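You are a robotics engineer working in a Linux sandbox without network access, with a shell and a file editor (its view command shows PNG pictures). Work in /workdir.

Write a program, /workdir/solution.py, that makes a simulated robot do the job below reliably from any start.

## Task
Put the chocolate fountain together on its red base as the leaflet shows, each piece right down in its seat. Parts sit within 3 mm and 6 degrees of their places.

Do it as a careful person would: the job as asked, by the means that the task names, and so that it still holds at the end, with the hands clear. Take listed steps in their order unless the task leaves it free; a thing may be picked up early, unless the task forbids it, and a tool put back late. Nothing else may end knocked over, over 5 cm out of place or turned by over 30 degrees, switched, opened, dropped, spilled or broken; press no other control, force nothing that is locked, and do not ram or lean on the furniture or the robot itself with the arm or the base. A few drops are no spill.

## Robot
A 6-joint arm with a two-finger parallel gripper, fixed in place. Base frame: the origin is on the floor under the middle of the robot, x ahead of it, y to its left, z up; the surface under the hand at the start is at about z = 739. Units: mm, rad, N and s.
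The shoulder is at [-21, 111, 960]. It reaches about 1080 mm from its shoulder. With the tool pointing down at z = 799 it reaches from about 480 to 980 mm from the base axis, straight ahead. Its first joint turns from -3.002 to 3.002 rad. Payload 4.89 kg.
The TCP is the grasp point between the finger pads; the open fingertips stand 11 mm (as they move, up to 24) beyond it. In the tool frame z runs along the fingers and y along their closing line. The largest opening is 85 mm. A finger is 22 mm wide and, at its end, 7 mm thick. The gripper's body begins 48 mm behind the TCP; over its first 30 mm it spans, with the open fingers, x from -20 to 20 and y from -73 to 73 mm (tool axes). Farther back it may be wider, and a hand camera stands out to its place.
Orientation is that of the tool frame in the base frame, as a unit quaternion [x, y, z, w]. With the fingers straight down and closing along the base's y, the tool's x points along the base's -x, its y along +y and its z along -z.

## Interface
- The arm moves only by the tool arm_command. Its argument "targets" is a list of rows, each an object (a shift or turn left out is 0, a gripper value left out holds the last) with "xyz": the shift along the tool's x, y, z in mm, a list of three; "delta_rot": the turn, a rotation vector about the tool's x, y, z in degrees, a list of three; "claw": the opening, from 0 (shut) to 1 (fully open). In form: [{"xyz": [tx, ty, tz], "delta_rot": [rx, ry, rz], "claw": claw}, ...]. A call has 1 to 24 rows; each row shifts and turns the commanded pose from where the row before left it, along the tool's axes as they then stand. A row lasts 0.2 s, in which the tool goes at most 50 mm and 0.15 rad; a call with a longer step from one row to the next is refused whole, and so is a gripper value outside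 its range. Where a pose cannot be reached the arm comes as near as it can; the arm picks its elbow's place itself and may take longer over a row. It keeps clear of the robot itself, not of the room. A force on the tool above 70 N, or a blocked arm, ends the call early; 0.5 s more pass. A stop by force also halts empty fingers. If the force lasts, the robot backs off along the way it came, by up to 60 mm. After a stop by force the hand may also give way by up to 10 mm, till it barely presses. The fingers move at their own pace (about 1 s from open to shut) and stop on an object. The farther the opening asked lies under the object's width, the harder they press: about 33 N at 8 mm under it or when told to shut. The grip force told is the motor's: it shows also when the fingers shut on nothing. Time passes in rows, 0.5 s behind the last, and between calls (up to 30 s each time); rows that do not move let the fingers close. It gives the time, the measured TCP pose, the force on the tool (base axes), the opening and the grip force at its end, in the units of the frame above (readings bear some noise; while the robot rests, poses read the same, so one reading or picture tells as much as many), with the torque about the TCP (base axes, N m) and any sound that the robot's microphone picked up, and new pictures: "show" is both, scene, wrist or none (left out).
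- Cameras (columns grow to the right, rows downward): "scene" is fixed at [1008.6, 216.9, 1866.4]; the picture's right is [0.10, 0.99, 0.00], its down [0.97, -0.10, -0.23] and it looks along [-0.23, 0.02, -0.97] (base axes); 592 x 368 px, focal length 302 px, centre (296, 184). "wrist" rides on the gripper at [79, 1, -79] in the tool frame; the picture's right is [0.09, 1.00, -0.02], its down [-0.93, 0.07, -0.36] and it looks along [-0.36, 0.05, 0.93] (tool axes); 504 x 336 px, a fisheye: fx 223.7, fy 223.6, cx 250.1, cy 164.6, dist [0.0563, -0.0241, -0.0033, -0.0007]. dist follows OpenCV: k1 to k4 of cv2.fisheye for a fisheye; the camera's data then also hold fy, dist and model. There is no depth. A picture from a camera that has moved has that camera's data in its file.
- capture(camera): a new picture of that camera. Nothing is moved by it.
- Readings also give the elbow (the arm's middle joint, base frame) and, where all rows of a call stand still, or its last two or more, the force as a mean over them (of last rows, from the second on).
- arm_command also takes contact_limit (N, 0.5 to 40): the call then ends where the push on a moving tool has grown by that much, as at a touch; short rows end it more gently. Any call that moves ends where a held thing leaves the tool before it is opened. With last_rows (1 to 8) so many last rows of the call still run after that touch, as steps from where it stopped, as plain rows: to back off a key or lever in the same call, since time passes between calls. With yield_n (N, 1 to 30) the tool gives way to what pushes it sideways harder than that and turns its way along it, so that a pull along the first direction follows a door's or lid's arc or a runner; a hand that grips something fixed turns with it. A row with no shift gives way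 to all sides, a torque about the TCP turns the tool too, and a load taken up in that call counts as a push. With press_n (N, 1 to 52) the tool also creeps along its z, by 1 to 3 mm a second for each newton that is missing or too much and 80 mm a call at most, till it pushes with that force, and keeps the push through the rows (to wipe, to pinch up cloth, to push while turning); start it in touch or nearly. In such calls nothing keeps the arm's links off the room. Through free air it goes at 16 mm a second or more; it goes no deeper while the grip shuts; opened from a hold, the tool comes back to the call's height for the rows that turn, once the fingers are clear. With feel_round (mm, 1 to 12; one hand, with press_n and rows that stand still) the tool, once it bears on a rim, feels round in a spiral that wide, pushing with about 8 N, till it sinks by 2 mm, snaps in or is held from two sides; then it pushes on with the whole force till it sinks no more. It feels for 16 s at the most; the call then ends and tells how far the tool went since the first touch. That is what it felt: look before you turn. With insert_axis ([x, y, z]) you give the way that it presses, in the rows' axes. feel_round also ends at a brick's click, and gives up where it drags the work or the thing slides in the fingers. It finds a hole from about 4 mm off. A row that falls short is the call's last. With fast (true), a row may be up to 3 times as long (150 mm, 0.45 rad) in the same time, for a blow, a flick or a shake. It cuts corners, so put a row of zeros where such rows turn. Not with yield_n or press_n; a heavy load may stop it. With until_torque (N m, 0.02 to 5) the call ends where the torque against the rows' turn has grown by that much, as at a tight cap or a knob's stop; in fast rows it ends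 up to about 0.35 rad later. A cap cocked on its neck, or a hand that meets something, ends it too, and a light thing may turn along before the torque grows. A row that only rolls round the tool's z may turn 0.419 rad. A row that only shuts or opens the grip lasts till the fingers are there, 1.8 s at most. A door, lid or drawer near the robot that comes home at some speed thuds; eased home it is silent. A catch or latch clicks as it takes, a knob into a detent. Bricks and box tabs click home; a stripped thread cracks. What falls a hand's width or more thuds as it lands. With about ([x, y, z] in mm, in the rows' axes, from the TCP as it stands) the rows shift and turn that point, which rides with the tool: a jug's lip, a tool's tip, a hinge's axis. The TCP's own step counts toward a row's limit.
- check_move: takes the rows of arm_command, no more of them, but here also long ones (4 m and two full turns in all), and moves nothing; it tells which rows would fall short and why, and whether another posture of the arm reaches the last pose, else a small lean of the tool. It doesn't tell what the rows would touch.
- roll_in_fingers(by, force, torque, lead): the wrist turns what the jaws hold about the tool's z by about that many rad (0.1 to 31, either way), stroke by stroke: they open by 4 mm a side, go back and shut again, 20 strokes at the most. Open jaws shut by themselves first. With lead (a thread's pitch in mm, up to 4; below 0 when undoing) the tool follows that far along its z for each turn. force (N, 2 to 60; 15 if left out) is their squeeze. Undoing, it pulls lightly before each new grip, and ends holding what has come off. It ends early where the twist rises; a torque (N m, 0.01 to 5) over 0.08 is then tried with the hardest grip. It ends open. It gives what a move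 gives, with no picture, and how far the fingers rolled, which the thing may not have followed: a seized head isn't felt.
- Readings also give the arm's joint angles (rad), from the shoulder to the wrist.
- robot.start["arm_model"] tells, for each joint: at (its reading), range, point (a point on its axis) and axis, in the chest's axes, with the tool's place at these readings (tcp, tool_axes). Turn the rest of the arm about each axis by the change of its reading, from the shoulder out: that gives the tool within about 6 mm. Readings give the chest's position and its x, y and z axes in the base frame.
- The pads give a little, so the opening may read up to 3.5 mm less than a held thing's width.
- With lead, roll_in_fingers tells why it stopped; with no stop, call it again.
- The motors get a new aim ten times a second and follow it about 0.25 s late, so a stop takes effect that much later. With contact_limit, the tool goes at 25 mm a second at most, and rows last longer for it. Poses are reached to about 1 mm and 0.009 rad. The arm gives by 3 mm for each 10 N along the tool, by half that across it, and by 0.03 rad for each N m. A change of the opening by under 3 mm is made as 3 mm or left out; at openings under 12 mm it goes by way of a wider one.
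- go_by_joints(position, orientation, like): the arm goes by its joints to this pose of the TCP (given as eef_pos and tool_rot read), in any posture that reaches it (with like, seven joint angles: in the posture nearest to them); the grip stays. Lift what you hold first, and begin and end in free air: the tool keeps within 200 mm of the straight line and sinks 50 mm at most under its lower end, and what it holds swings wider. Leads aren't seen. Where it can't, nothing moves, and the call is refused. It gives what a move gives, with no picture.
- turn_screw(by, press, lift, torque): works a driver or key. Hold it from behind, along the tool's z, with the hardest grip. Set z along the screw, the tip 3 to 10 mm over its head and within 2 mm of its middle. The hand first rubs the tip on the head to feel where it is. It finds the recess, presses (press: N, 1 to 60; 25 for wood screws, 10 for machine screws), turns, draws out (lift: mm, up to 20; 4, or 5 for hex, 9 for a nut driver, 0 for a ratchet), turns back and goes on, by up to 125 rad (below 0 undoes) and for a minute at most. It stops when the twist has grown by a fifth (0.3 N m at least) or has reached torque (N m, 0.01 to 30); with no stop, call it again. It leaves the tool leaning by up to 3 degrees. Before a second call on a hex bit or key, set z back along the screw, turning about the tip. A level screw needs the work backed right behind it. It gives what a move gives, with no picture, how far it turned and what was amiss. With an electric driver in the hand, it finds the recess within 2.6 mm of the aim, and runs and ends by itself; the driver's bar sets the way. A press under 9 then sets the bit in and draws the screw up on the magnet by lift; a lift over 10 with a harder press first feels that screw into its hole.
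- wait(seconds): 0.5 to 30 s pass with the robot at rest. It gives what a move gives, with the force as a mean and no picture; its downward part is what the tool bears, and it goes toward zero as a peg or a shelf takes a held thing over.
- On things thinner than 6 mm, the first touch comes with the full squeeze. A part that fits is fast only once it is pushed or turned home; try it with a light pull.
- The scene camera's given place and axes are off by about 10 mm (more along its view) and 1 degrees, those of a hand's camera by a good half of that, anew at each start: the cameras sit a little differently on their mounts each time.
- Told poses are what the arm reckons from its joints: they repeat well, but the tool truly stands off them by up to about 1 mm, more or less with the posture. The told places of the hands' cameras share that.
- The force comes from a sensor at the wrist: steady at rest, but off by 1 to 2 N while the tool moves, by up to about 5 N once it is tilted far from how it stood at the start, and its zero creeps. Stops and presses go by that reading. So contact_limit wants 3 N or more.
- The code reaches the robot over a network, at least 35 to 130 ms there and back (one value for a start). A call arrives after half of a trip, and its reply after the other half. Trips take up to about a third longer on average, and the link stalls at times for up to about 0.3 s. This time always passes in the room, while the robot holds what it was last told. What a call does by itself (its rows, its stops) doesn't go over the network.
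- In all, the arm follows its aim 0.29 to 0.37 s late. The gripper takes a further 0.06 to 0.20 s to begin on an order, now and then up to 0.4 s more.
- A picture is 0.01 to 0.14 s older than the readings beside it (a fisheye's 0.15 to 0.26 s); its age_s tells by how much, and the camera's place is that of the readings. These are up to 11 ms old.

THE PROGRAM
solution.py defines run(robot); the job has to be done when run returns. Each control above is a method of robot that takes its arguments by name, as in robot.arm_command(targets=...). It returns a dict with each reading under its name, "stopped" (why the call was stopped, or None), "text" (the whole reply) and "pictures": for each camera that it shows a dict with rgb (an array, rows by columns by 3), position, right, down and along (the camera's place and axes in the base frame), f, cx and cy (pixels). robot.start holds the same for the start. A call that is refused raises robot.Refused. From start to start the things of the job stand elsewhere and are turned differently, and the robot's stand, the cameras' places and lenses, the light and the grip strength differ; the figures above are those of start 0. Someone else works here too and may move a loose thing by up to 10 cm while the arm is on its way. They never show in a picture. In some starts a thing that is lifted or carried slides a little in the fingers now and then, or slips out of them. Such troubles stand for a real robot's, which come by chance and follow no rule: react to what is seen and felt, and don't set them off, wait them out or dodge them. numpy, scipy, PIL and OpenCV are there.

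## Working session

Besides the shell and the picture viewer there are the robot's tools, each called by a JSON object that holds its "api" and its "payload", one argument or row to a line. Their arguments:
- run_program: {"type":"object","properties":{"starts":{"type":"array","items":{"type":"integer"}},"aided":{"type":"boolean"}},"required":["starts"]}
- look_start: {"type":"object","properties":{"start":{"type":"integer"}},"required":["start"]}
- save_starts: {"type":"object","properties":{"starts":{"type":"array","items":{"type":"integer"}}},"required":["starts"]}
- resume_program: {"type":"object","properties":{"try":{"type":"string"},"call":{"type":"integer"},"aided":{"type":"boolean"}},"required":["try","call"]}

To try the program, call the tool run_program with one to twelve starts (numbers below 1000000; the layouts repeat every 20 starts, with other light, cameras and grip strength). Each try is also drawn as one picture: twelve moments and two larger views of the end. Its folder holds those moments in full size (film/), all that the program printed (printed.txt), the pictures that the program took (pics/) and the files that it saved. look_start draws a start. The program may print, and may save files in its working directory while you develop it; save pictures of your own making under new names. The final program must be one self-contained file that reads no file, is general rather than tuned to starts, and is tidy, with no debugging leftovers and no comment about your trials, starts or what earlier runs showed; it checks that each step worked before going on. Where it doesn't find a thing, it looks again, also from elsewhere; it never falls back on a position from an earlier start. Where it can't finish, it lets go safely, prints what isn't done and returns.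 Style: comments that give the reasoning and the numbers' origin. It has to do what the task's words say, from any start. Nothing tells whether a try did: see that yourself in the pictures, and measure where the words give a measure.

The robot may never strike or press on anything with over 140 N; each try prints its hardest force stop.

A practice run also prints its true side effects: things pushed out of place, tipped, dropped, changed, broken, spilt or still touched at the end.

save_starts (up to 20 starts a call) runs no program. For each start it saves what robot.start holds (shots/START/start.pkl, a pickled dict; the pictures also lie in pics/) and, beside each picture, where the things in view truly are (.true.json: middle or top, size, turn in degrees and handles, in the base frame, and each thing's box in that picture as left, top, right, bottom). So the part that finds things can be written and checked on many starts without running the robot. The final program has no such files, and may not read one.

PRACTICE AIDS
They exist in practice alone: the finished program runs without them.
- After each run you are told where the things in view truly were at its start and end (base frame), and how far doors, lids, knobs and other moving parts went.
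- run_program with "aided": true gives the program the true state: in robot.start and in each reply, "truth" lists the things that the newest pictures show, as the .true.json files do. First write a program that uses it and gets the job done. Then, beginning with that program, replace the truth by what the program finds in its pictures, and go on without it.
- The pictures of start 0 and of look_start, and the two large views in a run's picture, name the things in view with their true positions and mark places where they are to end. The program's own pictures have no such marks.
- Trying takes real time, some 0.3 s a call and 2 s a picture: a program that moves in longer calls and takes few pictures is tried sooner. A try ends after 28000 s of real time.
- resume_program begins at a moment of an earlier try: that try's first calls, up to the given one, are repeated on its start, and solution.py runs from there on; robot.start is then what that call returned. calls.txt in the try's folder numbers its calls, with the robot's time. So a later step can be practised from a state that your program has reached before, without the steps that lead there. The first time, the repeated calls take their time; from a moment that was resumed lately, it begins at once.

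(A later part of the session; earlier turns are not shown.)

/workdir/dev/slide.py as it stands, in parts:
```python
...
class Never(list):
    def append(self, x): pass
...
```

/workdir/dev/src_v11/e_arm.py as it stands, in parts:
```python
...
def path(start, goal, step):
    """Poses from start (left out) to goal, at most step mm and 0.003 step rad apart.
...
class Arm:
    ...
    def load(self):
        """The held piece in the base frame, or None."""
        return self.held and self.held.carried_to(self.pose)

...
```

View /workdir/runs/038_start62128/film.png

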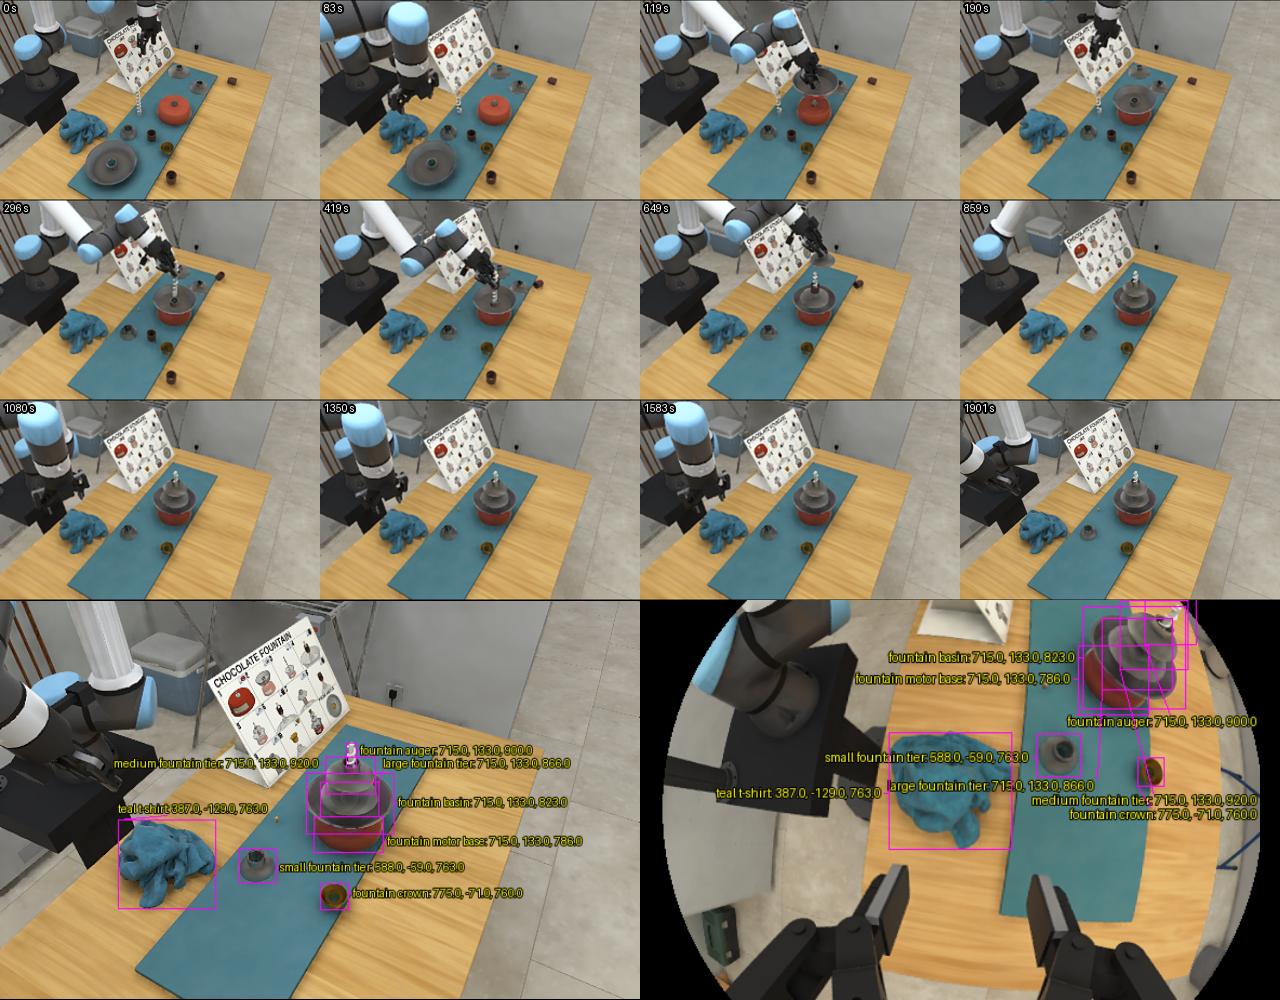

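```bash
cd /workdir && ls runs/038_start62128 && ls runs/038_start62128/pics | wc -l && head -5 runs/038_start62128/calls.txt | cut -c1-300; grep -n -i "left\|slip\|thud\|lost" runs/038_start62128/calls.txt | cut -c1-300
```

```text
calls.txt
film
film.png
pics
printed.txt
solution.py
708
1 1.1 s arm_command
2 1.2 s capture
3 3.7 s arm_command
4 4.8 s wait
5 4.9 s capture
```

```bash
cd /workdir && cat src/g_job.py
```

```text
# --------------------------------------------------------------------------------- the job

HIGH = TABLE_Z + 350  # the fingertips are then 60 mm over the leaflet, the tallest thing about
ATTEMPTS = 10  # for each step; getting a fallen piece upright again may take several

# Stations to look at a point from: the hand's turn and lean (degrees), and how far it stands back and aside.
ALL_ROUND = ((70, 35, 90, 30), (100, 0, -20, 40), (0, 0, 20, -70),
             (0, 40, 100, 0), (-50, 35, 80, 0), (-100, 0, -20, -40))
IN_FRONT = ((30, 42, 110, 0), (0, 42, 110, 0), (-30, 42, 110, 0))

# Sideways corrections for a piece that stops short.  A spigot finds its socket from 1.5 mm off
# (0.7 mm of play and a chamfer), so these two rings cover errors of up to 4 mm.
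NUDGES = [np.zeros(3)] + [r * heading(a) for r, count in ((1.5, 6), (3.0, 9))
                          for a in np.linspace(0, 2 * np.pi, count, endpoint=False)]


def is_seated(part, seat):
    """Whether the part sits within the task's 3 mm and 6 degrees.

    Sideways the test is looser: if a piece is that far down, its socket has centred it.
    """
    off = part.middle - seat.middle
    return abs(off[2]) < 3 and level_length(off) < 6 and part.tilt < rad(6)


class Job:
    def __init__(self, robot):
        self.robot, self.scene = robot, Scene()
        self.arm = Arm(robot, self.scene)
        self.plan = Planner(self.arm, self.scene)
        self.sweeps = 0
        self.calibrated = False
        self.close_ups = []  # pictures that contradicted the scene, kept for the next search
        self.taken_from = None  # the pose in which the held piece was gripped

    # ---- looking round

    def look_from_above(self, azimuth, radius):
        # The camera is tilted 25 degrees towards the fingers; leaning back makes up for half of that.
        self.arm.travel(raised(Pose(heading(azimuth) * radius, leaning(azimuth, rad(-14))), HIGH))
        if self.arm.opening < 50:
            self.arm.set_opening(85)
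        return self.arm.look()

    def sweep(self, towards):
        """Five pictures along the mat, from other places each time."""
        farther, shift = ((0, 0), (40, 7), (-60, -7))[self.sweeps % 3]
        self.sweeps += 1
        radius = min(level_length(towards), 730) + farther  # from beyond it the mat's near side is out of view
        side = 1 if azimuth_of(self.arm.pose.tcp) > azimuth_of(towards) else -1
        self.scene.overview = [self.look_from_above(azimuth_of(towards) + rad(side * a + shift), radius)
                               for a in (28, 14, 0, -14, -28)]
        return list(self.scene.overview)

    def circle(self, point, stations=ALL_ROUND):
        """Pictures from those of the stations round a point at which the hand has room."""
        views = []
        for turned, lean, back, aside in stations:
            azimuth = azimuth_of(point) + rad(turned)
            pose = raised(Pose(point + turn(UP * azimuth) @ (-back, aside, 0), leaning(azimuth, rad(lean))), 0)
            if self.arm.clearance(pose, self.arm.opening, self.scene.obstacles(self.scene.parts)) > 40:
                self.arm.travel(pose)
                views.append(self.arm.look())
        return views

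    def get_bearings(self):
        """Finds the base, the fixtures and the pieces, and calibrates the hand's camera on them."""
        arm, scene = self.arm, self.scene
        arm.travel(raised(arm.pose, HIGH))
        for hint in base_hints(self.robot.capture(camera="scene")["pictures"]["scene"]):
            if scene.find_base(self.sweep(hint), hint):
                break
        else:
            self.look_from_above(-np.copysign(rad(40), arm.pose.tcp[1]), 500)  # the arm may have hidden it
            raise Trouble("the red base is not to be seen")
        scene.find_fixtures(scene.overview)
        # Turning the hand tells the camera's mounting error from the base's own position.
        # 250 mm up, the hand is well over the standing auger.
        views = scene.overview + self.circle(scene.foot + UP * 250)
        if not scene.find_base(views, scene.foot):
            raise Trouble("the pictures of the base do not agree")
        scene.find_fixtures(scene.overview)
        scene.search(views)
        fit(scene.parts, views, (2, 1.5, 1.5), calibrate=True)
        self.calibrated = True
        log("rig", scene.rig.mount * [1e3, 1e3, 1e3, 1, 1, 1], f"{scene.rig.scale:.4f}")  #DBG
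        for p in scene.parts: log(" ", p, support(p, views))  #DBG
        pickle.dump(dict(mount=scene.rig.mount, scale=scene.rig.scale, fixtures=scene.leaflet, parts=[(p.kind, p.middle, p.axes) for p in scene.parts]), open("scene.pkl", "wb")); pickle.dump(self.robot.start, open("start.pkl", "wb"))  #DBG
        if scene.missing():
            self.take_stock()

    def take_stock(self):
        """Looks over the whole table again, and from more places if a piece is missing."""
        scene = self.scene
        views = self.sweep(scene.foot)
        if not scene.find_fountain(views):
            raise Trouble("the fountain is not to be seen")
        # From above its pieces hide one another.  It is up to 270 mm tall.
        views += self.circle(scene.foot + UP * 260, IN_FRONT) + self.close_ups
        self.close_ups = []
        scene.follow_fountain(views)
        scene.update(views)
        if scene.missing():
            scene.search(views + self.circle(scene.foot + UP * 320) + self.sweep(scene.foot), efforts=3)
        for p in scene.loose: log("  stock", p)  #DBG

    # ---- handling

    def watch_held(self, strict=True):
        """Takes a picture and finds in it how the held piece now lies in the fingers; one that
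        is only to be put down (not strict) need not be made out."""
        view = self.arm.look()
        pose, held = view.pose, self.arm.held
        # One picture tells depth and tilt poorly, so the piece is first taken not to have moved.
        part = held.carried_to(pose)
        if is_hidden(part, [view]):
            return view
        fit([part], [view], slack=0.2, sway=0.003)
        score = support(part, [view])
        # Between flat pads it can only slide along them and turn about their normal.  The auger
        # is held by a few points of its flight, and may also roll and skew; a piece that is on
        # the auger can do little but slide along that.
        slides = [(x, 0, z) for x in (-7, 0, 7) for z in (-6, 0, 6, 12)]
        slight, wide = ([turn((0, a, 0)) for a in rad(span)] for span in (range(-21, 22, 7), range(-60, 61, 10)))
        if held.shape.flight:
            wide = [turn(rad((a, b, 0))) @ turn(held.axis * rad(spin)) for a in range(-16, 17, 8)
                    for b in range(-16, 17, 8) for spin in range(0, 360, 60)]
        elif self.scene.is_on_auger(part, 15):
            slides, slight, wide = np.outer(range(-6, 25, 5), held.axis), slight[3:4], slight[2:5]
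        pivot = UP * GRIP_DEPTH
        for enough, turns in ((0.7, slight), (0.5, wide)):
            if score < enough:
                guesses = [held.posed(pivot + by + t @ (held.middle - pivot), t @ held.axes).carried_to(pose)
                           for t in turns for by in slides]
                slid = best_pose(best_pose(guesses, [view], 3, 3, keep=5)[1].lookalikes(), [view], 3, 3, keep=4)
                between_pads = slid[1].in_hand(pose).at(held.to_own(pivot)[2])
                if slid[0] > max(score + 0.1, STILL_THERE) and abs(between_pads[1]) < 2.5:
                    score, part = slid
        log("  held", score, "d", part.in_hand(pose).at(0) - held.at(0), "rot", np.degrees(np.cross(held.axis, part.in_hand(pose).axis)), part, "w", self.arm.opening, "F", self.arm.reading.get("mean force"))  #DBG
        if strict and score < 0.25:
            raise Trouble(f"the {held.kind} has turned in the fingers")
        held = self.arm.held = part.in_hand(pose)
        if strict and held.to_own(pivot)[2] > 145:  # the pads then have one point of the flight, and it swings
            raise Trouble("the auger has slid down to its end")
        return view

    def pick_up(self, part, grip, strict=True):
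        """Comes down on a piece, checking it in three pictures, grips it, and lifts it unless it is threaded."""
        arm, scene = self.arm, self.scene
        held, way = part.in_hand(grip), self.plan.way_up(part)
        lying, threaded = part.tilt > rad(45), scene.is_threaded(part)
        self.plan.used.append(grip)
        log("pick", part, grip, "gap", arm.clearance(grip, open_width(part, grip), scene.obstacles([p for p in scene.parts if p is not part])))  #DBG
        arm.set_opening(open_width(part, grip))
        arm.travel(grip.shifted(UP * hover_height(scene.stack) if threaded else way[2]))
        for shift in (way[1], way[0], None):
            view = arm.look()
            seen = track(part, view)
            # From afar a column looks much the same either way up.
            score, flipped = best_pose(part.flipped(), [view], 3, 3)
            other_way = [flipped] if score > max(support(part, [view]) + 0.05, FOUND) and not threaded else []
            if other_way or not seen:
                scene.loose = [p for p in scene.loose if p is not part] + other_way
                self.close_ups = [view]
                raise Trouble(f"the {part.kind} does not lie as it was seen before")
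            if shift is not None:
                tool = swing(grip.tool @ held.axis, part.axis) @ grip.tool
                goal = Pose(part.middle - tool @ held.middle + shift, tool)
                # Beside a lying piece the fingertips come within a millimetre or two of the ground.
                if not arm.creep(goal) and np.linalg.norm(arm.pose.tcp - goal.tcp) > (7 if lying else 3):
                    raise Trouble(f"the hand touched something on its way to the {part.kind}")
        if lying and part.shape.flight:  # it is so thin that they have to go right down
            arm.creep(arm.pose.shifted(UP * -6), step=1.2)
            arm.follow([arm.pose.shifted(UP * 1)])
        scene.loose.remove(part)
        arm.held, self.taken_from = squared(part.in_hand(arm.pose)), arm.pose
        arm.set_opening(0)
        self.watch_held(strict)
        if not threaded:
            if not all(arm.creep(self.taken_from.shifted(shift), force=15) for shift in way[1:]):
                raise Trouble(f"the {part.kind} is caught on something")
            self.watch_held(strict)

    def let_go(self, part):
        """Opens the fingers and backs out; gives the piece as two pictures then show it, or None."""
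        arm = self.arm
        arm.held = None
        arm.set_opening(max(open_width(part, arm.pose), arm.opening + 10))
        views = [arm.look()]
        self.back_out()
        views.append(arm.look())
        score, found = best_pose([part], views, 4, 4)
        log("  released", part, "->", score, found)  #DBG
        found.views = views
        return found if score > STILL_THERE else None

    def back_out(self):
        """Draws the open fingers 45 mm away, along themselves or upwards, whichever has more room."""
        arm, obstacles = self.arm, self.scene.obstacles(self.scene.parts)
        arm.creep(max(arm.pose.shifted(-45 * arm.pose.tool[:, 2]), raised(arm.pose, arm.pose.tcp[2] + 45),
                      key=lambda pose: min(arm.clearance(pose, arm.opening, obstacles), 10)))

    def lower(self, foot, top):
        """Lowers the held piece until its foot bears on the seat, over which the auger stands by top."""
        arm = self.arm
        kind, axis, weight = arm.held.kind, arm.held.axis, arm.push
        fit_length = 15 if kind == "auger" else SPIGOT  # the auger goes over the motor's shaft

        def over(point, height):
            return carrying(arm.held, point + UP * height, arm.pose.tool)

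        def left():
            return arm.load.at(0)[2] - foot[2]

        # Each stage mends the aim while it goes down, as that is when the arm is most exact.
        stages = ([top + 20, top + 5] if top > 30 else []) + [fit_length + 22, fit_length + 5, -5]
        for height in [h for h in stages if h < left()]:
            # A column may fit the auger snugly, and then takes a firm push all the way.  A socket
            # is first felt for lightly: pressed on a rim, a piece would turn in the fingers.
            light = 25 if height > 0 else max(arm.push - weight, 0) + 6
            tries = [(nudge, light) for nudge in NUDGES[:7]] + [(nudge, light + 20) for nudge in NUDGES]
            for count, (nudge, force) in enumerate(tries):
                if count:
                    arm.follow([arm.pose.shifted(UP * 3)])
                    arm.creep(over(foot + nudge, left() + 1), force=25)
                arrived = arm.creep(over(foot + nudge, height), 4.0 if height > 0 else 1.2, force + weight - arm.push)
                log(" stage", height, "nudge", nudge, force, "arrived", arrived, "off", arm.load.at(0) - foot, "push", arm.push - weight)  #DBG
                if not arrived and 1.5 < left() < fit_length - 2.5:  # it has entered, but sits tight
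                    arm.creep(arm.pose.shifted(UP * -(left() + 12)), 1.2, force + 20)
                    log(" firm", left())  #DBG
                self.watch_held()
                if height < 0 and abs(left()) < 2.5:
                    return
                if angle_between(axis, arm.held.axis) > rad(12):  # the hand has no room planned to follow it
                    raise Trouble(f"the {kind} keeps turning in the fingers")
                if arrived and height > 0:
                    foot = foot + nudge
                    break
            else:
                break
        raise Trouble(f"the {kind} does not go into its seat")

    def bring_over(self):
        """Carries the held piece over the fountain, and makes sure of both in a picture."""
        arm, scene, stack = self.arm, self.scene, self.scene.stack
        pose = self.plan.seating(arm.held, stack, scene.loose)
        if pose:
            # It stays low until it is beside the fountain, so that it cannot fall far.
            away, obstacles = (arm.pose.tcp - pose.tcp) * (1, 1, 0), scene.obstacles(scene.parts)
            on_mat = pose.shifted(scene.foot - seat_on(stack).at(0) + unit(away) * min(level_length(away), 220))
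            for beside in (on_mat.shifted(UP * (LIFT + more)) for more in (0, 35, 70, 105)):
                if arm.clearance(beside, arm.opening, obstacles, arm.held) > 20:
                    arm.travel(beside)
                    break
            arm.travel(pose.shifted(UP * hover_height(stack)))
            views = [self.watch_held()]
            if not scene.follow_fountain(views) and not is_there(scene.landmark(views), views, GONE):
                raise Trouble("the fountain is no longer where it was")
        if not pose or not self.plan.seating(arm.held, stack, scene.loose):
            raise Trouble(f"the {arm.held.kind} cannot be seated as it is held")

    def put_on(self):
        """Seats the held piece, and adds it to the stack once it is seen to sit right."""
        arm, scene = self.arm, self.scene
        if scene.is_threaded(arm.load):  # it has only to be set straight
            on_axis = np.r_[seat_on(scene.stack).middle[:2], arm.load.at(0)[2]]
            arm.creep(carrying(arm.held, on_axis, arm.pose.tool), force=25)
        else:
            self.bring_over()
        seat = seat_on(scene.stack)
        self.lower(seat.at(0), headroom(scene.stack))
        felt = arm.load
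        part = self.let_go(felt)
        if part: log("SEATED?", part.kind, part.at(0) - seat.at(0), part.middle - seat.middle, np.degrees(part.tilt), "t", self.arm.reading["time"])  #DBG
        if not part or not is_seated(part, seat):
            scene.loose += [part] if part else []
            raise Trouble(f"the {seat.kind} is not right down in its seat")
        scene.add_to_stack(part, felt)

    def put_down(self, later_stack):
        """Sets the held piece down in a better place, or else back where it came from."""
        arm = self.arm
        pose = self.plan.resting(arm.held, self.scene.loose, later_stack, arm.pose.tcp) or self.taken_from
        log("put down", pose, arm.held.carried_to(pose))  #DBG
        arm.travel(pose.shifted(UP * LIFT))
        self.watch_held(strict=False)
        if arm.creep(pose.shifted(UP * 15)):
            # It may have shifted in the fingers, so it goes down till it is felt to touch.
            height = arm.load.skin()[:, 2].min() - self.scene.foot[2] + MAT_THICKNESS
            arm.creep(arm.pose.shifted(UP * -(height + 10)), step=1.2)
        expected = arm.load
        self.scene.loose.append(self.let_go(expected) or expected)

    def next_step(self):
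        """Seats the next piece, or moves one that is out of the hand's way to where it is not."""
        scene, plan = self.scene, self.plan
        kind = STEPS[len(scene.stack)][0]
        for part in plan.choices(scene.stack, scene.loose)[:1]:
            view = self.look_from_above(azimuth_of(part.middle), np.clip(level_length(part.middle), 600, 770))
            if not all(is_there(p, [view]) for p in scene.loose if level_length(p.middle - view.eye) < 450):
                self.take_stock()
        choices = plan.choices(scene.stack, scene.loose)
        if scene.missing()[kind]:  # it might be on the auger already
            raise Trouble(f"the {kind} is not to be seen")
        part = choices[0]
        fetch, shift = plan.next_piece(scene.stack, scene.loose), None
        if not fetch:
            # The hand needs up to 200 mm of room beside a piece.
            neighbours = [p for p in scene.loose if 0 < level_length(p.middle - part.middle) < 200]
            shift = plan.shifting([(p, scene.stack) for p in choices + neighbours], TIGHTEST)
        elif kind == "auger":  # once it stands it bars the way to the far side, so that is cleared first
            shift = plan.shifting(plan.stranded())
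        if shift:
            part, later_stack, grip = shift
            self.pick_up(part, grip, strict=False)
            self.put_down(later_stack)
        elif fetch:
            self.pick_up(*fetch)
            self.put_on()
        else:
            # Perhaps it lies otherwise than it seemed, or the leaflet has been moved.
            scene.find_leaflet(scene.overview)
            self.close_ups = self.circle(part.middle + UP * 150)
            scene.loose.remove(part)
            raise Trouble(f"the hand cannot get at the {kind}")

    def withdraw(self):
        """Gets the hand empty and clear after a trouble."""
        arm, scene = self.arm, self.scene
        part = arm.load
        if not part:
            if arm.opening > 5:
                arm.set_opening(max(arm.opening, 50))
            self.back_out()
        elif scene.is_on_auger(part):
            scene.loose.append(self.let_go(part) or part)  # lifted, it might pull the auger out
        else:
            arm.creep(arm.pose.shifted(UP * 30), force=15)
            self.put_down(scene.stack)

    def work(self):
        """Does what is left of the job, from whatever state an earlier attempt has left."""
        if self.calibrated:
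            self.withdraw()
            self.take_stock()
        else:
            self.get_bearings()
        for _ in range(2 * len(STEPS)):  # a bound on moving pieces about
            if len(self.scene.stack) == len(STEPS):
                return
            self.next_step()
            if len(self.scene.stack) == len(STEPS):
                self.take_stock()
        raise Trouble("moving the pieces about does not help")

    def give_up(self):
        """Leaves nothing in the hand and the hand clear."""
        arm = self.arm
        with contextlib.suppress(Trouble, self.robot.Refused):
            self.withdraw()
        with contextlib.suppress(Trouble, self.robot.Refused):
            if arm.held:  # there is no way to a free place, so it is set on whatever is under it
                arm.held = None
                arm.creep(arm.pose.shifted(UP * (TABLE_Z - arm.pose.tcp[2])))
                arm.set_opening(arm.opening + 20)
            arm.creep(raised(arm.pose, HIGH))


def run(robot):
    job, setbacks = Job(robot), collections.Counter()
    while setbacks[len(job.scene.stack)] < ATTEMPTS:
        try:
            job.work()
            print("The fountain is put together; each piece was felt and seen to sit in its seat.")
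            return
        except (Trouble, robot.Refused) as trouble:
            print(f"Trouble: {trouble}.")
            setbacks[len(job.scene.stack)] += 1
            log("TROUBLE", trouble)  #DBG
            TROUBLES.append(str(trouble))  #DBG
            if TROUBLES[-3:].count(str(trouble)) > 2 and "slipped" not in str(trouble): break  #DBG
    job.give_up()
    left = [f"putting on the {kind}" for kind, _, _ in STEPS[max(len(job.scene.stack), 1):]]
    print(f"Not done: {', '.join(left + ['the last check'])}.")
```

```bash
cd /workdir && ls runs/038_start62128/pics | head -6; cat runs/038_start62128/pics/010_wrist.json 2>/dev/null | head -50; awk '$2>680 && $2<860' runs/038_start62128/calls.txt | tr '\n' ';' | cut -c1-3500; cat dev/pics.py
```

```text
000_scene.json
000_scene.png
000_wrist.json
000_wrist.png
002_scene.json
002_scene.png
439 680.2 s wait;440 680.3 s capture;441 683.6 s arm_command;442 684.7 s wait;443 684.8 s capture;444 686.3 s arm_command;445 687.4 s wait;446 687.5 s capture;447 690.2 s arm_command;448 691.3 s wait;449 691.4 s capture;450 693.2 s arm_command;451 694.3 s wait;452 694.4 s capture;453 696.2 s arm_command;454 697.3 s wait;455 697.4 s capture;456 699.2 s arm_command;457 700.3 s wait;458 700.4 s capture;459 705.8 s arm_command;460 706.9 s wait;461 707.0 s capture;462 708.9 s arm_command;463 710.0 s wait;464 710.1 s capture;465 712.1 s arm_command;466 713.2 s wait;467 713.3 s capture;468 716.5 s arm_command;469 720.9 s arm_command;470 722.0 s wait;471 722.2 s capture;472 725.0 s arm_command;473 726.1 s wait;474 726.2 s capture;475 728.4 s arm_command;476 729.5 s wait;477 729.5 s capture;478 731.5 s arm_command;479 732.6 s wait;480 732.7 s capture;481 734.9 s arm_command;482 737.7 s arm_command;483 738.8 s wait;484 738.9 s capture;485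 742.1 s arm_command;486 744.9 s arm_command;487 749.9 s arm_command;488 752.0 s arm_command;489 753.1 s wait;490 753.2 s capture;491 756.0 s arm_command;492 757.1 s wait;493 757.1 s capture;494 759.0 s arm_command;495 760.0 s wait;496 760.1 s capture;497 762.0 s arm_command;498 763.1 s wait;499 763.2 s capture;500 765.0 s arm_command;501 766.1 s wait;502 766.1 s capture;503 770.4 s arm_command;504 771.5 s wait;505 771.6 s capture;506 774.5 s arm_command;507 775.6 s wait;508 775.7 s capture;509 777.7 s arm_command;510 778.8 s wait;511 778.9 s capture;512 789.7 s arm_command;513 790.8 s wait;514 790.9 s capture;515 793.3 s arm_command;516 794.4 s wait;517 794.5 s capture;518 798.3 s arm_command;519 799.4 s wait;520 799.5 s capture;521 801.7 s arm_command;522 802.8 s wait;523 802.9 s capture;524 805.3 s arm_command;525 806.4 s wait;526 806.5 s capture;527 809.3 s arm_command;528 810.4 s wait;529 810.5 s capture;530 813.9 s arm_command;531 815.0 s wait;532 815.1 s capture;533 817.1 s arm_command;534 818.2 s wait;535 818.3 s capture;536 820.1 s arm_command;537 821.1 s wait;538 821.2 s capture;539 824.0 s arm_command;540 825.1 s wait;541 825.2 s capture;542 827.0 s arm_command;543 828.1 s wait;544 828.1 s capture;545 859.1 s arm_command;
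exec(open('dev/common.py').read())
QUIET=True
def rig_of(d):
    D=pickle.load(open(d+'/scene.pkl','rb')); r=Rig(); r.mount,r.scale=D['mount'],D['scale']; return r,[Part(k,r,m,a) for k,m,a in D['parts']]
def cam_axes(j):
    u,_,v=np.linalg.svd(np.column_stack([j[k] for k in ('right','down','along')])); return u@v
def loadpic(d,n,ref,rig,opening,parts=()):
    j=json.load(open(f'{d}/pics/{n:03d}_wrist.json')); j={k:np.array(v) if isinstance(v,list) else v for k,v in j.items()}
    j['rgb']=cv2.imread(f'{d}/pics/{n:03d}_wrist.png')[:,:,::-1].copy()
    r=pickle.load(open(ref+'/v001.pkl','rb')); R=r['tool'].T@cam_axes(r['data']); p=(np.array(r['data']['position'])-r['tcp'])@r['tool']
    tool=cam_axes(j)@R.T
    return View(j,Pose(j['position']-tool@p,tool),opening,rig,parts)
```

```bash
cd /workdir && cat src/e_arm.py src/f_plan.py
```

```text
# --------------------------------------------------------------------------------- the arm

# The arm's lengths, from robot.start["arm_model"].
SHOULDER = np.array([60.0, 0.0, 960.0])
UPPER_ARM, UPPER_ASIDE, FOREARM, WRIST_ASIDE, WRIST_LINK, HAND_LENGTH = 425, 138, 392, 134, 100, 242
# Upper arm, elbow, forearm and the three wrist housings, rounded up.
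LINK_RADII = np.repeat((62, 64, 58, 55, 55, 55), 20)
ROOMY = 60  # clearances beyond this are not told apart


def wrist_frame(tcp, forward):
    """The wrist's centre, the elbow's axis, and the tool's x if the last joint stood at zero."""
    centre = tcp - HAND_LENGTH * forward
    out = centre - SHOULDER
    hinge = heading(azimuth_of(out) + np.arccos(min(WRIST_ASIDE / level_length(out), 1)))
    return centre, hinge, unit(np.cross(hinge, forward))


def roll_of(pose):
    x, y, _ = wrist_frame(pose.tcp, pose.tool[:, 2])[2] @ pose.tool
    return np.arctan2(-y, x)


def arm_points(pose):
    """Points along the middle of the links, elbow up, or None if the pose is out of reach."""
    forward = pose.tool[:, 2]
    centre, hinge, back = wrist_frame(pose.tcp, forward)
    wrist = centre + WRIST_LINK * back
    end = wrist - WRIST_ASIDE * hinge
    span, along = np.linalg.norm(end - SHOULDER), unit(end - SHOULDER)
    # Stay off the straight elbow, the last joint's stops (3.05 rad) and the straight wrist.
    if not 220 < span < UPPER_ARM + FOREARM - 12 or abs(roll_of(pose)) > 2.9 or abs(hinge @ forward) > 0.85:
        return None
    bend = np.arccos((UPPER_ARM ** 2 + span ** 2 - FOREARM ** 2) / (2 * UPPER_ARM * span))
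    elbow = SHOULDER + UPPER_ARM * (np.cos(bend) * along + np.sin(bend) * np.cross(along, hinge))
    # The joints' housings stand out a little beyond the links' ends.
    links = [(SHOULDER + UPPER_ASIDE * hinge, elbow + UPPER_ASIDE * hinge), (elbow + (UPPER_ASIDE + 30) * hinge, elbow),
             (elbow, end), (end - 15 * hinge, wrist), (wrist + 20 * back, centre),
             (centre - 20 * forward, centre + 90 * forward)]
    return np.vstack([np.linspace(a, b, 20) for a, b in links])


def hand_boxes(opening, camera):
    """The hand's +y half as boxes (low and high corner) in the tool frame."""
    half, tip = opening / 2, finger_reach(opening)
    x, y, z = camera
    return np.array([
        ((-11, half, tip - 38), (11, half + 12, tip)),  # pad
        ((-14, half, tip - 55), (14, half + 25, tip - 38)),  # finger
        ((-20, 14, -80), (20, 73, tip - 55)),  # links
        ((-20, 0, -80), (20, 40, -48)),  # palm
        ((-37, 0, -150), (37, 45, -78)),  # body
        ((-54, 0, -115), (-32, 16, -77)),  # connector
        ((x - 13, 0, z - 30), (x + 18, abs(y) + 15, z + 2)),  # camera
        ((37, 0, z - 35), (x, 16, z - 10)),  # its bracket
    ])


def path(start, goal, step):
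    """Poses from start (left out) to goal, at most step mm and 0.003 step rad apart.

    The last joint's angle is interpolated, so the hand never turns through that joint's stop.
    """
    rolls = roll_of(start), roll_of(goal)
    for count in range(int(np.linalg.norm(goal.tcp - start.tcp) / step) + 1, 400, 2):
        poses = [start]
        for t in np.arange(1, count + 1) / count:
            tcp = start.tcp + t * (goal.tcp - start.tcp)
            z = unit(start.tool[:, 2] + t * (goal.tool[:, 2] - start.tool[:, 2]))
            x = turn(z * np.interp(t, (0, 1), rolls)) @ wrist_frame(tcp, z)[2]
            poses.append(Pose(tcp, np.column_stack([x, np.cross(z, x), z])))
            if np.trace(poses[-2].tool.T @ poses[-1].tool) < 1 + 2 * np.cos(0.003 * step):
                break
        else:
            return poses[1:]
    raise Trouble("the wrist cannot make that turn")


def raised(pose, height):
    """The pose lifted to a height, and drawn in towards the shoulder as far as reach demands."""
    pose = pose.shifted(UP * max(height - pose.tcp[2], 0))
    inward = -heading(azimuth_of(pose.tcp))
    options = (pose.shifted(inward * d) for d in range(0, 300, 20))
    return next((p for p in options if arm_points(p.shifted(-10 * inward)) is not None), pose)


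def ways(start, goal):
    """Yields the corners of ways from start to goal, the lowest first; then those of ways with
    the hand plumb at the middle, which get a hand that leans far round the straight wrist."""
    heights = [0, *np.arange(min(start.tcp[2], goal.tcp[2]) + 35, 1250, 35)]
    middle = (start.tcp + goal.tcp) / 2
    for detour, height in itertools.product(([], [Pose(middle, leaning(azimuth_of(middle), 0))]), heights):
        yield [start] + [raised(p, height) for p in (start, *detour, goal) if p.tcp[2] < height] + [goal]


class Arm:
    """Moves the robot, always planning from the measured pose, and knows what the hand holds."""

    def __init__(self, robot, scene):
        self.robot, self.scene, self.reading = robot, scene, robot.start
        self.camera = (robot.start["pictures"]["wrist"]["position"] - self.pose.tcp) @ self.pose.tool
        self.held = None  # a Part in the tool frame

    @property
    def pose(self):
        return Pose(np.array(self.reading["eef_pos"], float), Rotation.from_quat(self.reading["tool_rot"]).as_matrix())

    @property
    def opening(self):
        return self.reading["grip_width"]

    @property
    def load(self):
        """The held piece in the base frame, or None."""
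        return self.held and self.held.carried_to(self.pose)

    @property
    def push(self):
        """The upward force on the hand."""
        return self.reading["ft_force"][2]

    def heights(self, pose, opening):
        """How far each of the hand's boxes stays over the mat."""
        rises = hand_boxes(opening, self.camera) * pose.tool[2]
        return pose.tcp[2] + np.minimum(rises, rises * (1, -1, 1)).min(1).sum(1) - self.scene.foot[2]

    def clearance(self, pose, opening, obstacles, held=None):
        """The gap (mm) that arm, hand and held piece leave at a pose; below 0 if out of reach."""
        links = arm_points(pose)
        # Only the fingers may come down to the mat.
        if links is None or (self.scene.stack and self.heights(pose, opening)[2:].min() < 5):
            return -1
        gap = np.min(np.minimum(obstacles.query(links, distance_upper_bound=ROOMY + 70)[0],
                                links[:, 2] - TABLE_Z) - LINK_RADII)
        near = (obstacles.data[obstacles.query_ball_point(pose.tcp - 65 * pose.tool[:, 2], 120 + ROOMY)]
                - pose.tcp) @ pose.tool
        near[:, 1] = np.abs(near[:, 1])
        for low, high in hand_boxes(opening, self.camera):
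            gap = np.linalg.norm(near - np.clip(near, low, high), axis=1).min(initial=gap)
        if held:
            skin = held.carried_to(pose).skin()
            gap = min(gap, obstacles.query(skin, distance_upper_bound=ROOMY)[0].min(),
                      skin[:, 2].min() - self.scene.foot[2])
        return min(gap, ROOMY)

    def note(self, reading):
        self.reading = reading
        if reading.get("sound"): log("  sound", reading["sound"])  #DBG
        # Over the fountain, fingers that have lost a piece close on the 18 mm of the auger.
        if self.held and self.opening < (5 if self.held.shape.flight else 24):
            kind, self.held = self.held.kind, None
            log("  SLIP at", self.pose, self.opening, reading["stopped"])  #DBG
            raise Trouble(f"the {kind} slipped out of the fingers")

    def follow(self, poses, **limits):
        """Runs one row for each pose, and tells whether the hand got through unhindered."""
        for start in range(0, len(poses), 24):  # a call takes 24 rows
            chain = [self.pose] + poses[start:start + 24]
            rows = [{"xyz": ((b.tcp - a.tcp) @ a.tool).tolist(),
                     "delta_rot": Rotation.from_matrix(a.tool.T @ b.tool).as_rotvec(degrees=True).tolist()}
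                    for a, b in zip(chain, chain[1:])]
            self.note(self.robot.arm_command(targets=rows, **limits))
            if self.reading["stopped"] or np.linalg.norm(self.pose.tcp - chain[-1].tcp) > 15:
                log("  stopped:", str(self.reading["stopped"])[11:50], self.pose, "short", chain[-1].tcp - self.pose.tcp, "F", self.reading["ft_force"])  #DBG
                if "left the tool" in str(self.reading["stopped"]):
                    self.note(self.robot.wait(seconds=1))  # by then fingers that are empty have shut
                return False
        return True

    def creep(self, goal, step=5.0, force=5.0):
        """Goes straight and slowly, and tells whether it got there without a touch.

        The force reading is off by up to 2 N in motion, so 5 N is the lightest sure touch.
        """
        return self.follow(path(self.pose, goal, step), contact_limit=float(np.clip(force, 5, 40)))

    def route(self, goal, room):
        """The corners of the first way to goal that leaves this room, or else of the roomiest."""
        obstacles = self.scene.obstacles(self.scene.parts)
        start, best = self.pose, (-np.inf, None)
        # Wherever the arm is, it may leave; but it will not go where there is no room at all.
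        ends = [(p.tcp, max(self.clearance(p, self.opening, obstacles, self.held), least))
                for p, least in ((start, -1), (goal, 4))]
        for stops in ways(start, goal):
            spare = np.inf
            for pose in (p for a, b in zip(stops, stops[1:]) for p in path(a, b, 25)):
                # Near its ends a way cannot be roomier than they are.
                wanted = min(room, *(gap - 3 + 0.1 * np.linalg.norm(pose.tcp - tcp) for tcp, gap in ends))
                gap = self.clearance(pose, self.opening, obstacles, self.held)
                spare = min(spare, gap / wanted if wanted > 0.5 else spare)
                if spare <= best[0]:
                    break
            best = max(best, (spare, stops), key=first)
            if spare >= 1:
                break
        if best[0] < 0.5:
            raise Trouble("there is no clear way for the arm")
        return best[1]

    def travel(self, goal):
        # Pieces are carried gently; the faster empty hand cuts corners, and needs more room.
        step, room = (15, 25) if self.held else (40, 40)
        stops = self.route(goal, room)
        if not self.follow([p for a, b in zip(stops, stops[1:]) for p in path(a, b, step)]):
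            raise Trouble("the arm was stopped on its way")

    def set_opening(self, width):
        self.note(self.robot.arm_command(targets=[{"claw": min(width / 85, 1)}]))

    def look(self):
        self.note(self.robot.wait(seconds=0.5))  # pictures lag the readings by up to 0.26 s
        parts = self.scene.parts + ([self.load] if self.held else [])
        picture = self.robot.capture(camera="wrist")["pictures"]["wrist"]
        dump(View(picture, self.pose, self.opening, self.scene.rig, parts))  #DBG
        return View(picture, self.pose, self.opening, self.scene.rig, parts)


# -------------------------------------------------------------------------------- planning

# For each piece: the width that the pads close on, how far down its profile the fingertips
# may reach and how far they must, and the leans to try, best first.  The auger stands up to
# 126 mm above the grip, and passes the hand's connector once the hand leans by 42 degrees; the
# camera then also sees piece and seat from the side.  Over 25 degrees it would come down on
# the basin's rim.
LEANS = (42, 34, 26, 13, 0, 50, 56, 62)
Grip = collections.namedtuple("Grip", "width lowest shallowest leans")
GRIPS = {
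    "basin": Grip(38.2, 8.0, 17.0, (25, 13, 0)),
    "auger": Grip(18.0, 100.0, 115.0, LEANS + (68,)),
    "column piece": Grip(36.2, 13.5, 31.0, LEANS),
    "large tier": Grip(36.4, 22.0, 31.0, LEANS),
    "medium tier": Grip(36.4, 22.0, 31.0, LEANS),
    "small tier": Grip(36.4, 22.0, 31.0, LEANS),
    "crown": Grip(50.4, 12.0, 21.0, LEANS),
}
GRIP_DEPTH, PAD = 12.0, 11.0  # a piece is held this far beyond the TCP, and this far from the pads' edges
TIGHT, TIGHTEST = 5.0, 0.5  # the least gap that a planned pose may leave, and that of a last resort
LIFT = 70.0  # clears the other loose pieces, and lets the camera see a whole one


def open_width(part, pose):
    """The opening with which the fingers come to a piece, and leave it."""
    if part.tilt > rad(45):  # a fallen piece may lie in a tight place, so it gets just 6 mm a side
        return min(2 * np.abs((part.skin() - pose.tcp) @ pose.tool[:, 1]).max() + 12, 85)
    if part.shape.flight:
        return 56  # the standing auger falls over at a touch
    return GRIPS[part.kind].width * part.rig.scale + 20


def gripping(part, point, tool):
    """The pose with the pads at that point, or as much higher as keeps their corners off the ground."""
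    ground = part.middle[2] - part.shape.depth(part.axis[2]) * part.rig.scale
    if part.tilt > rad(45):
        ground = max(ground, point[2] - part.shape.radius)  # the auger may lean on something
    corner = point[2] - PAD * (abs(tool[2, 0]) + abs(tool[2, 2]))
    least = 11 if part.tilt > rad(150) else 2  # an overturned crown is held over its flare
    return Pose(point + UP * max(ground + least - corner, 0) - GRIP_DEPTH * tool[:, 2], tool)


def grips_across(part, lean, higher=0):
    """Poses that hold a piece across its hub, with the fingers leaning by lean from its axis."""
    ahead = azimuth_of(part.axis if level_length(part.axis) > 0.19 else part.middle - SHOULDER)
    point = part.at(GRIPS[part.kind].lowest + higher) + part.axis * PAD * (abs(np.cos(lean)) + np.sin(lean))
    for turned in rad(range(0, 360, 15)):
        tool = swing(UP, part.axis) @ leaning(ahead + turned, lean)
        if abs(tool[2, 1]) < 0.2 and tool[2, 2] < -0.3:  # the fingers close about level, and point down
            yield gripping(part, point, tool)


def firm_grips(part):
    """Poses that hold a piece so that it can be seated, as (demerit, pose)."""
    return [(demerit, pose) for demerit, lean in enumerate(rad(GRIPS[part.kind].leans))
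            for pose in grips_across(part, lean)]


def makeshift_grips(part):
    """Poses that hold a piece well enough to move it or turn it over, as (demerit, pose)."""
    grip = GRIPS[part.kind]
    yield from firm_grips(part)
    if part.tilt < rad(20):
        # With just the pads' ends on it the arm is less stretched, and its elbow higher.
        for demerit, (_, tool) in firm_grips(part):
            along_end = min((grip.shallowest - grip.lowest + 1) / max(abs(tool[:, 0] @ part.axis), 0.1), 16)
            yield demerit + 8, Pose(part.at(grip.shallowest) - tool @ (PAD - along_end, 0, GRIP_DEPTH + PAD), tool)
        return
    # The less the fingers lean from the piece's axis, the nearer to upright can they set it down.
    for lean, higher in itertools.product(rad(range(30, 151, 15)), range(-96, 40, 12) if part.shape.flight else (0,)):
        yield from ((2 + 3 * lean + abs(higher) / 40, pose) for pose in grips_across(part, lean, higher))
    # Taken anyhow round its middle, a small piece squares itself between the pads.
    for turned, lean in itertools.product(rad(range(0, 360, 15)), rad((0, 20, -25, 35, -48))):
        tool = leaning(azimuth_of(part.axis) + turned, lean)
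        across = (part.skin() - part.middle) @ tool[:, 1]
        if np.ptp(across) < 79 and not part.shape.flight:
            point = part.middle + tool[:, 1] * (across.max() + across.min()) / 2 + UP * PAD / 2
            yield 10 + abs(lean) + 2 * abs(np.sin(2 * turned)), gripping(part, point, tool)


def squared(held):
    """The piece as the closing pads leave it: its axis along their closing line, or square to it."""
    axis = held.axis * ((0, 1, 0) if abs(held.axis[1]) > np.sqrt(0.5) else (1, 0, 1))
    if angle_between(held.axis, axis) < rad(5):
        return held
    return held.posed(held.middle * (1, 0, 1), swing(held.axis, axis) @ held.axes)


def distinct(part, grips):
    """Of the grips that leave the piece lying alike in the hand, the first."""
    kept = {}
    for grip in grips:
        kept.setdefault(tuple(part.in_hand(grip).at(0).round()), grip)
    return kept.values()


def carrying(held, foot, tool):
    """The pose nearest to these tool axes that holds the piece upright with its foot there."""
    tool = swing(tool @ held.axis, UP) @ tool
    return Pose(foot - tool @ held.at(0), tool)


def hover_height(stack):
    """Well over the auger, and high enough for the camera to see the seat under a tier's rim."""
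    return max(headroom(stack) + 40, 100)


class Planner:
    """Chooses hand poses by the room they leave."""

    def __init__(self, arm, scene):
        self.arm, self.scene = arm, scene
        self.used = []  # earlier grips; one that comes up again has not worked

    def way_up(self, part):
        """The corners of the way on which a piece is lifted: it has to clear the basin's overhang."""
        near = level_length(part.skin() - self.scene.foot).min() < SHAPES["basin"].radius + 30
        aside = near and len(self.scene.stack) > 1 and level_length(part.middle - self.scene.foot) > 80
        return [0 * UP, 25 * UP, LIFT * UP + aside * 35 * heading(azimuth_of(part.middle - self.scene.foot))]

    def rank(self, options, part, obstacles, way, least=TIGHT):
        """The poses that keep clear of the obstacles all along a way, roomy and untwisted first."""
        rated = []
        for demerit, pose in options:
            gap = ROOMY
            for shift in way:
                if gap >= least:
                    gap = min(gap, self.arm.clearance(pose.shifted(shift), open_width(part, pose), obstacles))
            if gap >= least:
                failures = sum(np.linalg.norm(pose.tcp - used.tcp) < 20 and np.trace(pose.tool.T @ used.tool) > 2.8
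                               for used in self.used)
                demerit += 3 * failures + 10 * max(TIGHT - gap, 0)
                rated.append((min(gap, 30) - 3 * abs(roll_of(pose)) - 4 * demerit, pose))
        return [pose for _, pose in sorted(rated, key=first, reverse=True)]

    def seating(self, held, stack, loose):
        """The best pose in which the held piece sits on the stack, or None."""
        foot = seat_on(stack).at(0)
        options = [(abs(a), carrying(held, foot, leaning(azimuth_of(foot) + a, 0)))
                   for a in rad([0, -20, 20, -45, 45, -70, 70, -100, 100])]
        way = np.linspace(0, UP * hover_height(stack), 6)
        ranked = self.rank(options, seat_on(stack), self.scene.obstacles(stack + loose), way)
        return ranked[0] if ranked and held.axis[2] < -0.2 else None

    def fetching(self, part, stack, loose, least=TIGHT):
        """The best grip on a loose piece with which it can also be seated, or None."""
        others = [p for p in loose if p is not part]
        grips = self.rank(firm_grips(part), part, self.scene.obstacles(stack + others), self.way_up(part), least)
        return next((grip for grip in distinct(part, grips) if self.seating(part.in_hand(grip), stack, others)), None)

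    def choices(self, stack, loose):
        """The loose pieces that would do for the next step; first the one that most crowds
        the piece for the step after."""
        kinds = [kind for kind, _, _ in STEPS[len(stack):]]
        choices, after = [p for p in loose if p.kind == kinds[0]], [p for p in loose if p.kind in kinds[1:2]]
        return ([p for p in choices if self.scene.is_threaded(p)]
                or sorted(choices, key=lambda p: sum(level_length(p.middle - other.middle) for other in after)))

    def next_piece(self, stack, loose):
        """A piece for the next step and its grip, or None if none can be fetched."""
        grips = ((part, self.fetching(part, stack, loose)) for part in self.choices(stack, loose))
        return next((pair for pair in grips if pair[1]), None)

    def stranded(self):
        """Plays the remaining steps through, and yields the pieces that cannot be fetched at
        their turn, each with the stack as it will then stand."""
        stack, loose = self.scene.stack, self.scene.loose
        while len(stack) < len(STEPS):
            fetch = self.next_piece(stack, loose)
            parts = fetch[:1] if fetch else self.choices(stack, loose)
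            if not fetch:
                yield from ((part, stack) for part in parts)
            stack, loose = stack + [seat_on(stack)], [p for p in loose if p not in parts[:1]]

    def resting(self, held, loose, later_stack, near):
        """A pose that sets the held piece on the mat, upright or else on its side, where it can
        be fetched for later_stack; or None."""
        shape, plumb, obstacles = held.shape, leaning(0, 0), self.scene.obstacles(self.scene.stack + loose)
        hanging = plumb @ held.axis
        hinge, hang = unit(np.cross(UP, hanging)), angle_between(hanging, UP)
        tilts = [0] + [side * tilt for tilt in shape.tilts if 45 < tilt < 135 for side in (1, -1)]
        spots = self.scene.free_spots(shape.radius, obstacles, near)[:15]

        def on_mat(spot, tilt, turned):
            tool = turn(UP * turned) @ turn(hinge * (tilt - hang)) @ plumb
            return Pose(spot + UP * shape.depth(np.cos(tilt)) * held.rig.scale - tool @ held.middle, tool)

        # A piece also settles into a posture from well within the angle at which it would tip over.
        tipping = np.arctan2(shape.corners[shape.corners[:, 1] < 1, 0].max(), shape.height / 2)
        for tilt, short in itertools.product(rad(tilts), np.arange(0, 0.75 * tipping, rad(12))):
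            for spot in spots if abs(tilt + short - hang) < rad(80) else ():
                turns = sorted(rad(range(0, 360, 30)), key=lambda a: abs(roll_of(on_mat(spot, tilt + short, a))))
                for pose, settled in ((on_mat(spot, tilt + short, a), on_mat(spot, tilt, a)) for a in turns):
                    part = held.carried_to(pose)
                    # A pad that came down ahead of the piece would leave it to fall.
                    if (self.arm.heights(pose, open_width(part, pose))[0] > -4
                            and obstacles.query(part.skin())[0].min() > 30
                            and self.rank([(0, pose)], part, obstacles, np.linspace(0, UP * LIFT, 3), least=15)
                            and self.fetching(held.carried_to(settled), later_stack, loose, least=20)):
                        return pose
        return None

    def shifting(self, candidates, least=TIGHT):
        """The first of the (piece, stack that it is meant for) that can be moved to a better
        place, with the grip for that; or None."""
        scene = self.scene
        for part, later_stack in candidates:
            others = [p for p in scene.loose if p is not part]
            obstacles = scene.obstacles(scene.stack + others)
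            grips = self.rank(makeshift_grips(part), part, obstacles, self.way_up(part), least)
            for grip in distinct(part, grips):
                held = squared(part.in_hand(grip))
                if not scene.is_threaded(part) and self.resting(held, others, later_stack, grip.tcp):
                    return part, later_stack, grip
        return None
```

```bash
cd /workdir && python3 - <<'P'
import cv2,numpy as np,json,glob,os
d='runs/038_start62128/pics/'
ns=[467,471,474,477,480,484,490,493,496,499,502,505]
ims=[]
for n in ns:
    f=d+f'{n:03d}_wrist.png'
    im=cv2.imread(f); j=json.load(open(f[:-3]+'json'))
    print(n,np.round(j['position']),np.round(j['along'],2))
    cv2.putText(im,str(n),(5,20),0,0.7,(0,255,255),2); ims.append(im)
cv2.imwrite('/tmp/m.png',np.vstack([np.hstack(ims[i:i+3]) for i in range(0,12,3)]))
P
```

```text
[ WARN:0@0.012] global loadsave.cpp:275 findDecoder imread_('runs/038_start62128/pics/467_wrist.png'): can't open/read file: check file path/integrity
Traceback (most recent call last):
  File "<stdin>", line 7, in <module>
FileNotFoundError: [Errno 2] No such file or directory: 'runs/038_start62128/pics/467_wrist.json'
```

View /tmp/m.png

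```text
The path /tmp/m.png does not exist. Please provide a valid path.
```

```bash
cd /workdir && ls runs/038_start62128/pics | grep png | tr '\n' ' ' | cut -c1-1500; grep -c capture runs/038_start62128/calls.txt; cat runs/038_start62128/pics/002_scene.json | head -30
```

```text
000_scene.png 000_wrist.png 002_scene.png 005_wrist.png 009_wrist.png 012_wrist.png 016_wrist.png 019_wrist.png 023_wrist.png 026_wrist.png 030_wrist.png 033_wrist.png 037_wrist.png 041_wrist.png 045_wrist.png 050_wrist.png 054_wrist.png 057_wrist.png 061_wrist.png 066_wrist.png 073_wrist.png 077_wrist.png 080_wrist.png 084_wrist.png 087_wrist.png 091_wrist.png 094_wrist.png 099_wrist.png 1001_wrist.png 1004_wrist.png 1007_wrist.png 1010_wrist.png 1013_wrist.png 1016_wrist.png 1019_wrist.png 1022_wrist.png 1026_wrist.png 1031_wrist.png 1034_wrist.png 1037_wrist.png 1040_wrist.png 1043_wrist.png 1046_wrist.png 1049_wrist.png 1052_wrist.png 1055_wrist.png 1059_wrist.png 1062_wrist.png 1065_wrist.png 1068_wrist.png 106_wrist.png 1071_wrist.png 1074_wrist.png 1077_wrist.png 1080_wrist.png 1083_wrist.png 1086_wrist.png 1091_wrist.png 1094_wrist.png 1097_wrist.png 109_wrist.png 1100_wrist.png 1103_wrist.png 1107_wrist.png 1110_wrist.png 1113_wrist.png 1116_wrist.png 1119_wrist.png 1122_wrist.png 1125_wrist.png 1128_wrist.png 112_wrist.png 1131_wrist.png 1134_wrist.png 1137_wrist.png 1140_wrist.png 1143_wrist.png 1146_wrist.png 1150_wrist.png 1153_wrist.png 1156_wrist.png 1159_wrist.png 1162_wrist.png 1165_wrist.png 1168_wrist.png 116_wrist.png 1171_wrist.png 1174_wrist.png 1178_wrist.png 119_wrist.png 122_wrist.png 126_wrist.png 129_wrist.png 133_wrist.png 138_wrist.png 141_wrist.png 144_wrist.png 148_wrist.png 156_wrist.png 159_wrist.png 162_wrist.png 165_wrist.png 169_wrist.png 1
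352
{"position": [1009.6, -587.9, 1577.6], "right": [0.8911, 0.4538, 0.0], "down": [0.3161, -0.6208, -0.7174], "along": [-0.3255, 0.6393, -0.6967], "f": 453.2, "cx": 296.0, "cy": 184.0, "age_s": 0.122}
```

```bash
cd /workdir && cat > dev/mont.py <<'P'
"""mont.py RUNDIR T0 T1 [cols]: the wrist pictures taken between these robot times"""
import cv2,numpy as np,json,glob,os,sys
d=sys.argv[1]; t0,t1=map(float,sys.argv[2:4]); cols=int(sys.argv[4]) if len(sys.argv)>4 else 3
caps=[l.split() for l in open(d+'/calls.txt') if 'capture' in l]
fs=sorted(glob.glob(d+'/pics/*.png'),key=lambda f:int(os.path.basename(f).split('_')[0]))[2:]
ims=[]
for c,f in zip(caps,fs):
    if t0<=float(c[1])<=t1 and 'wrist' in f:
        im=cv2.imread(f); j=json.load(open(f[:-3]+'json'))
        print(c[0],c[1],os.path.basename(f),np.round(j['position']),np.round(j['along'],2))
        cv2.putText(im,f'{c[0]} {c[1]}s',(5,20),0,0.6,(0,255,255),2); ims.append(im)
while len(ims)%cols: ims.append(ims[0]*0)
cv2.imwrite('/tmp/m.png',np.vstack([np.hstack(ims[i:i+cols]) for i in range(0,len(ims),cols)]))
P
python3 dev/mont.py runs/038_start62128 713 772
```

```text
467 713.3 511_wrist.png [ 510.  208. 1011.] [ 0.83 -0.34 -0.45]
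471 722.2 516_wrist.png [875. 489. 911.] [-0.2  -0.3  -0.93]
474 726.2 519_wrist.png [877. 488. 866.] [-0.21 -0.3  -0.93]
477 729.5 522_wrist.png [877. 487. 842.] [-0.21 -0.3  -0.93]
480 732.7 525_wrist.png [877. 487. 844.] [-0.21 -0.3  -0.93]
484 738.9 529_wrist.png [877. 486. 912.] [-0.21 -0.3  -0.93]
490 753.2 535_wrist.png [ 525.  421. 1182.] [ 0.13  0.04 -0.99]
493 757.1 538_wrist.png [ 610.  282. 1183.] [ 0.14  0.01 -0.99]
496 760.1 542_wrist.png [ 660.  124. 1183.] [ 0.14 -0.02 -0.99]
499 763.2 545_wrist.png [ 672.  -39. 1183.] [ 0.13 -0.06 -0.99]
502 766.1 548_wrist.png [ 642. -200. 1183.] [ 0.1  -0.08 -0.99]
505 771.6 551_wrist.png [ 548.   -8. 1011.] [ 0.71  0.55 -0.45]
```

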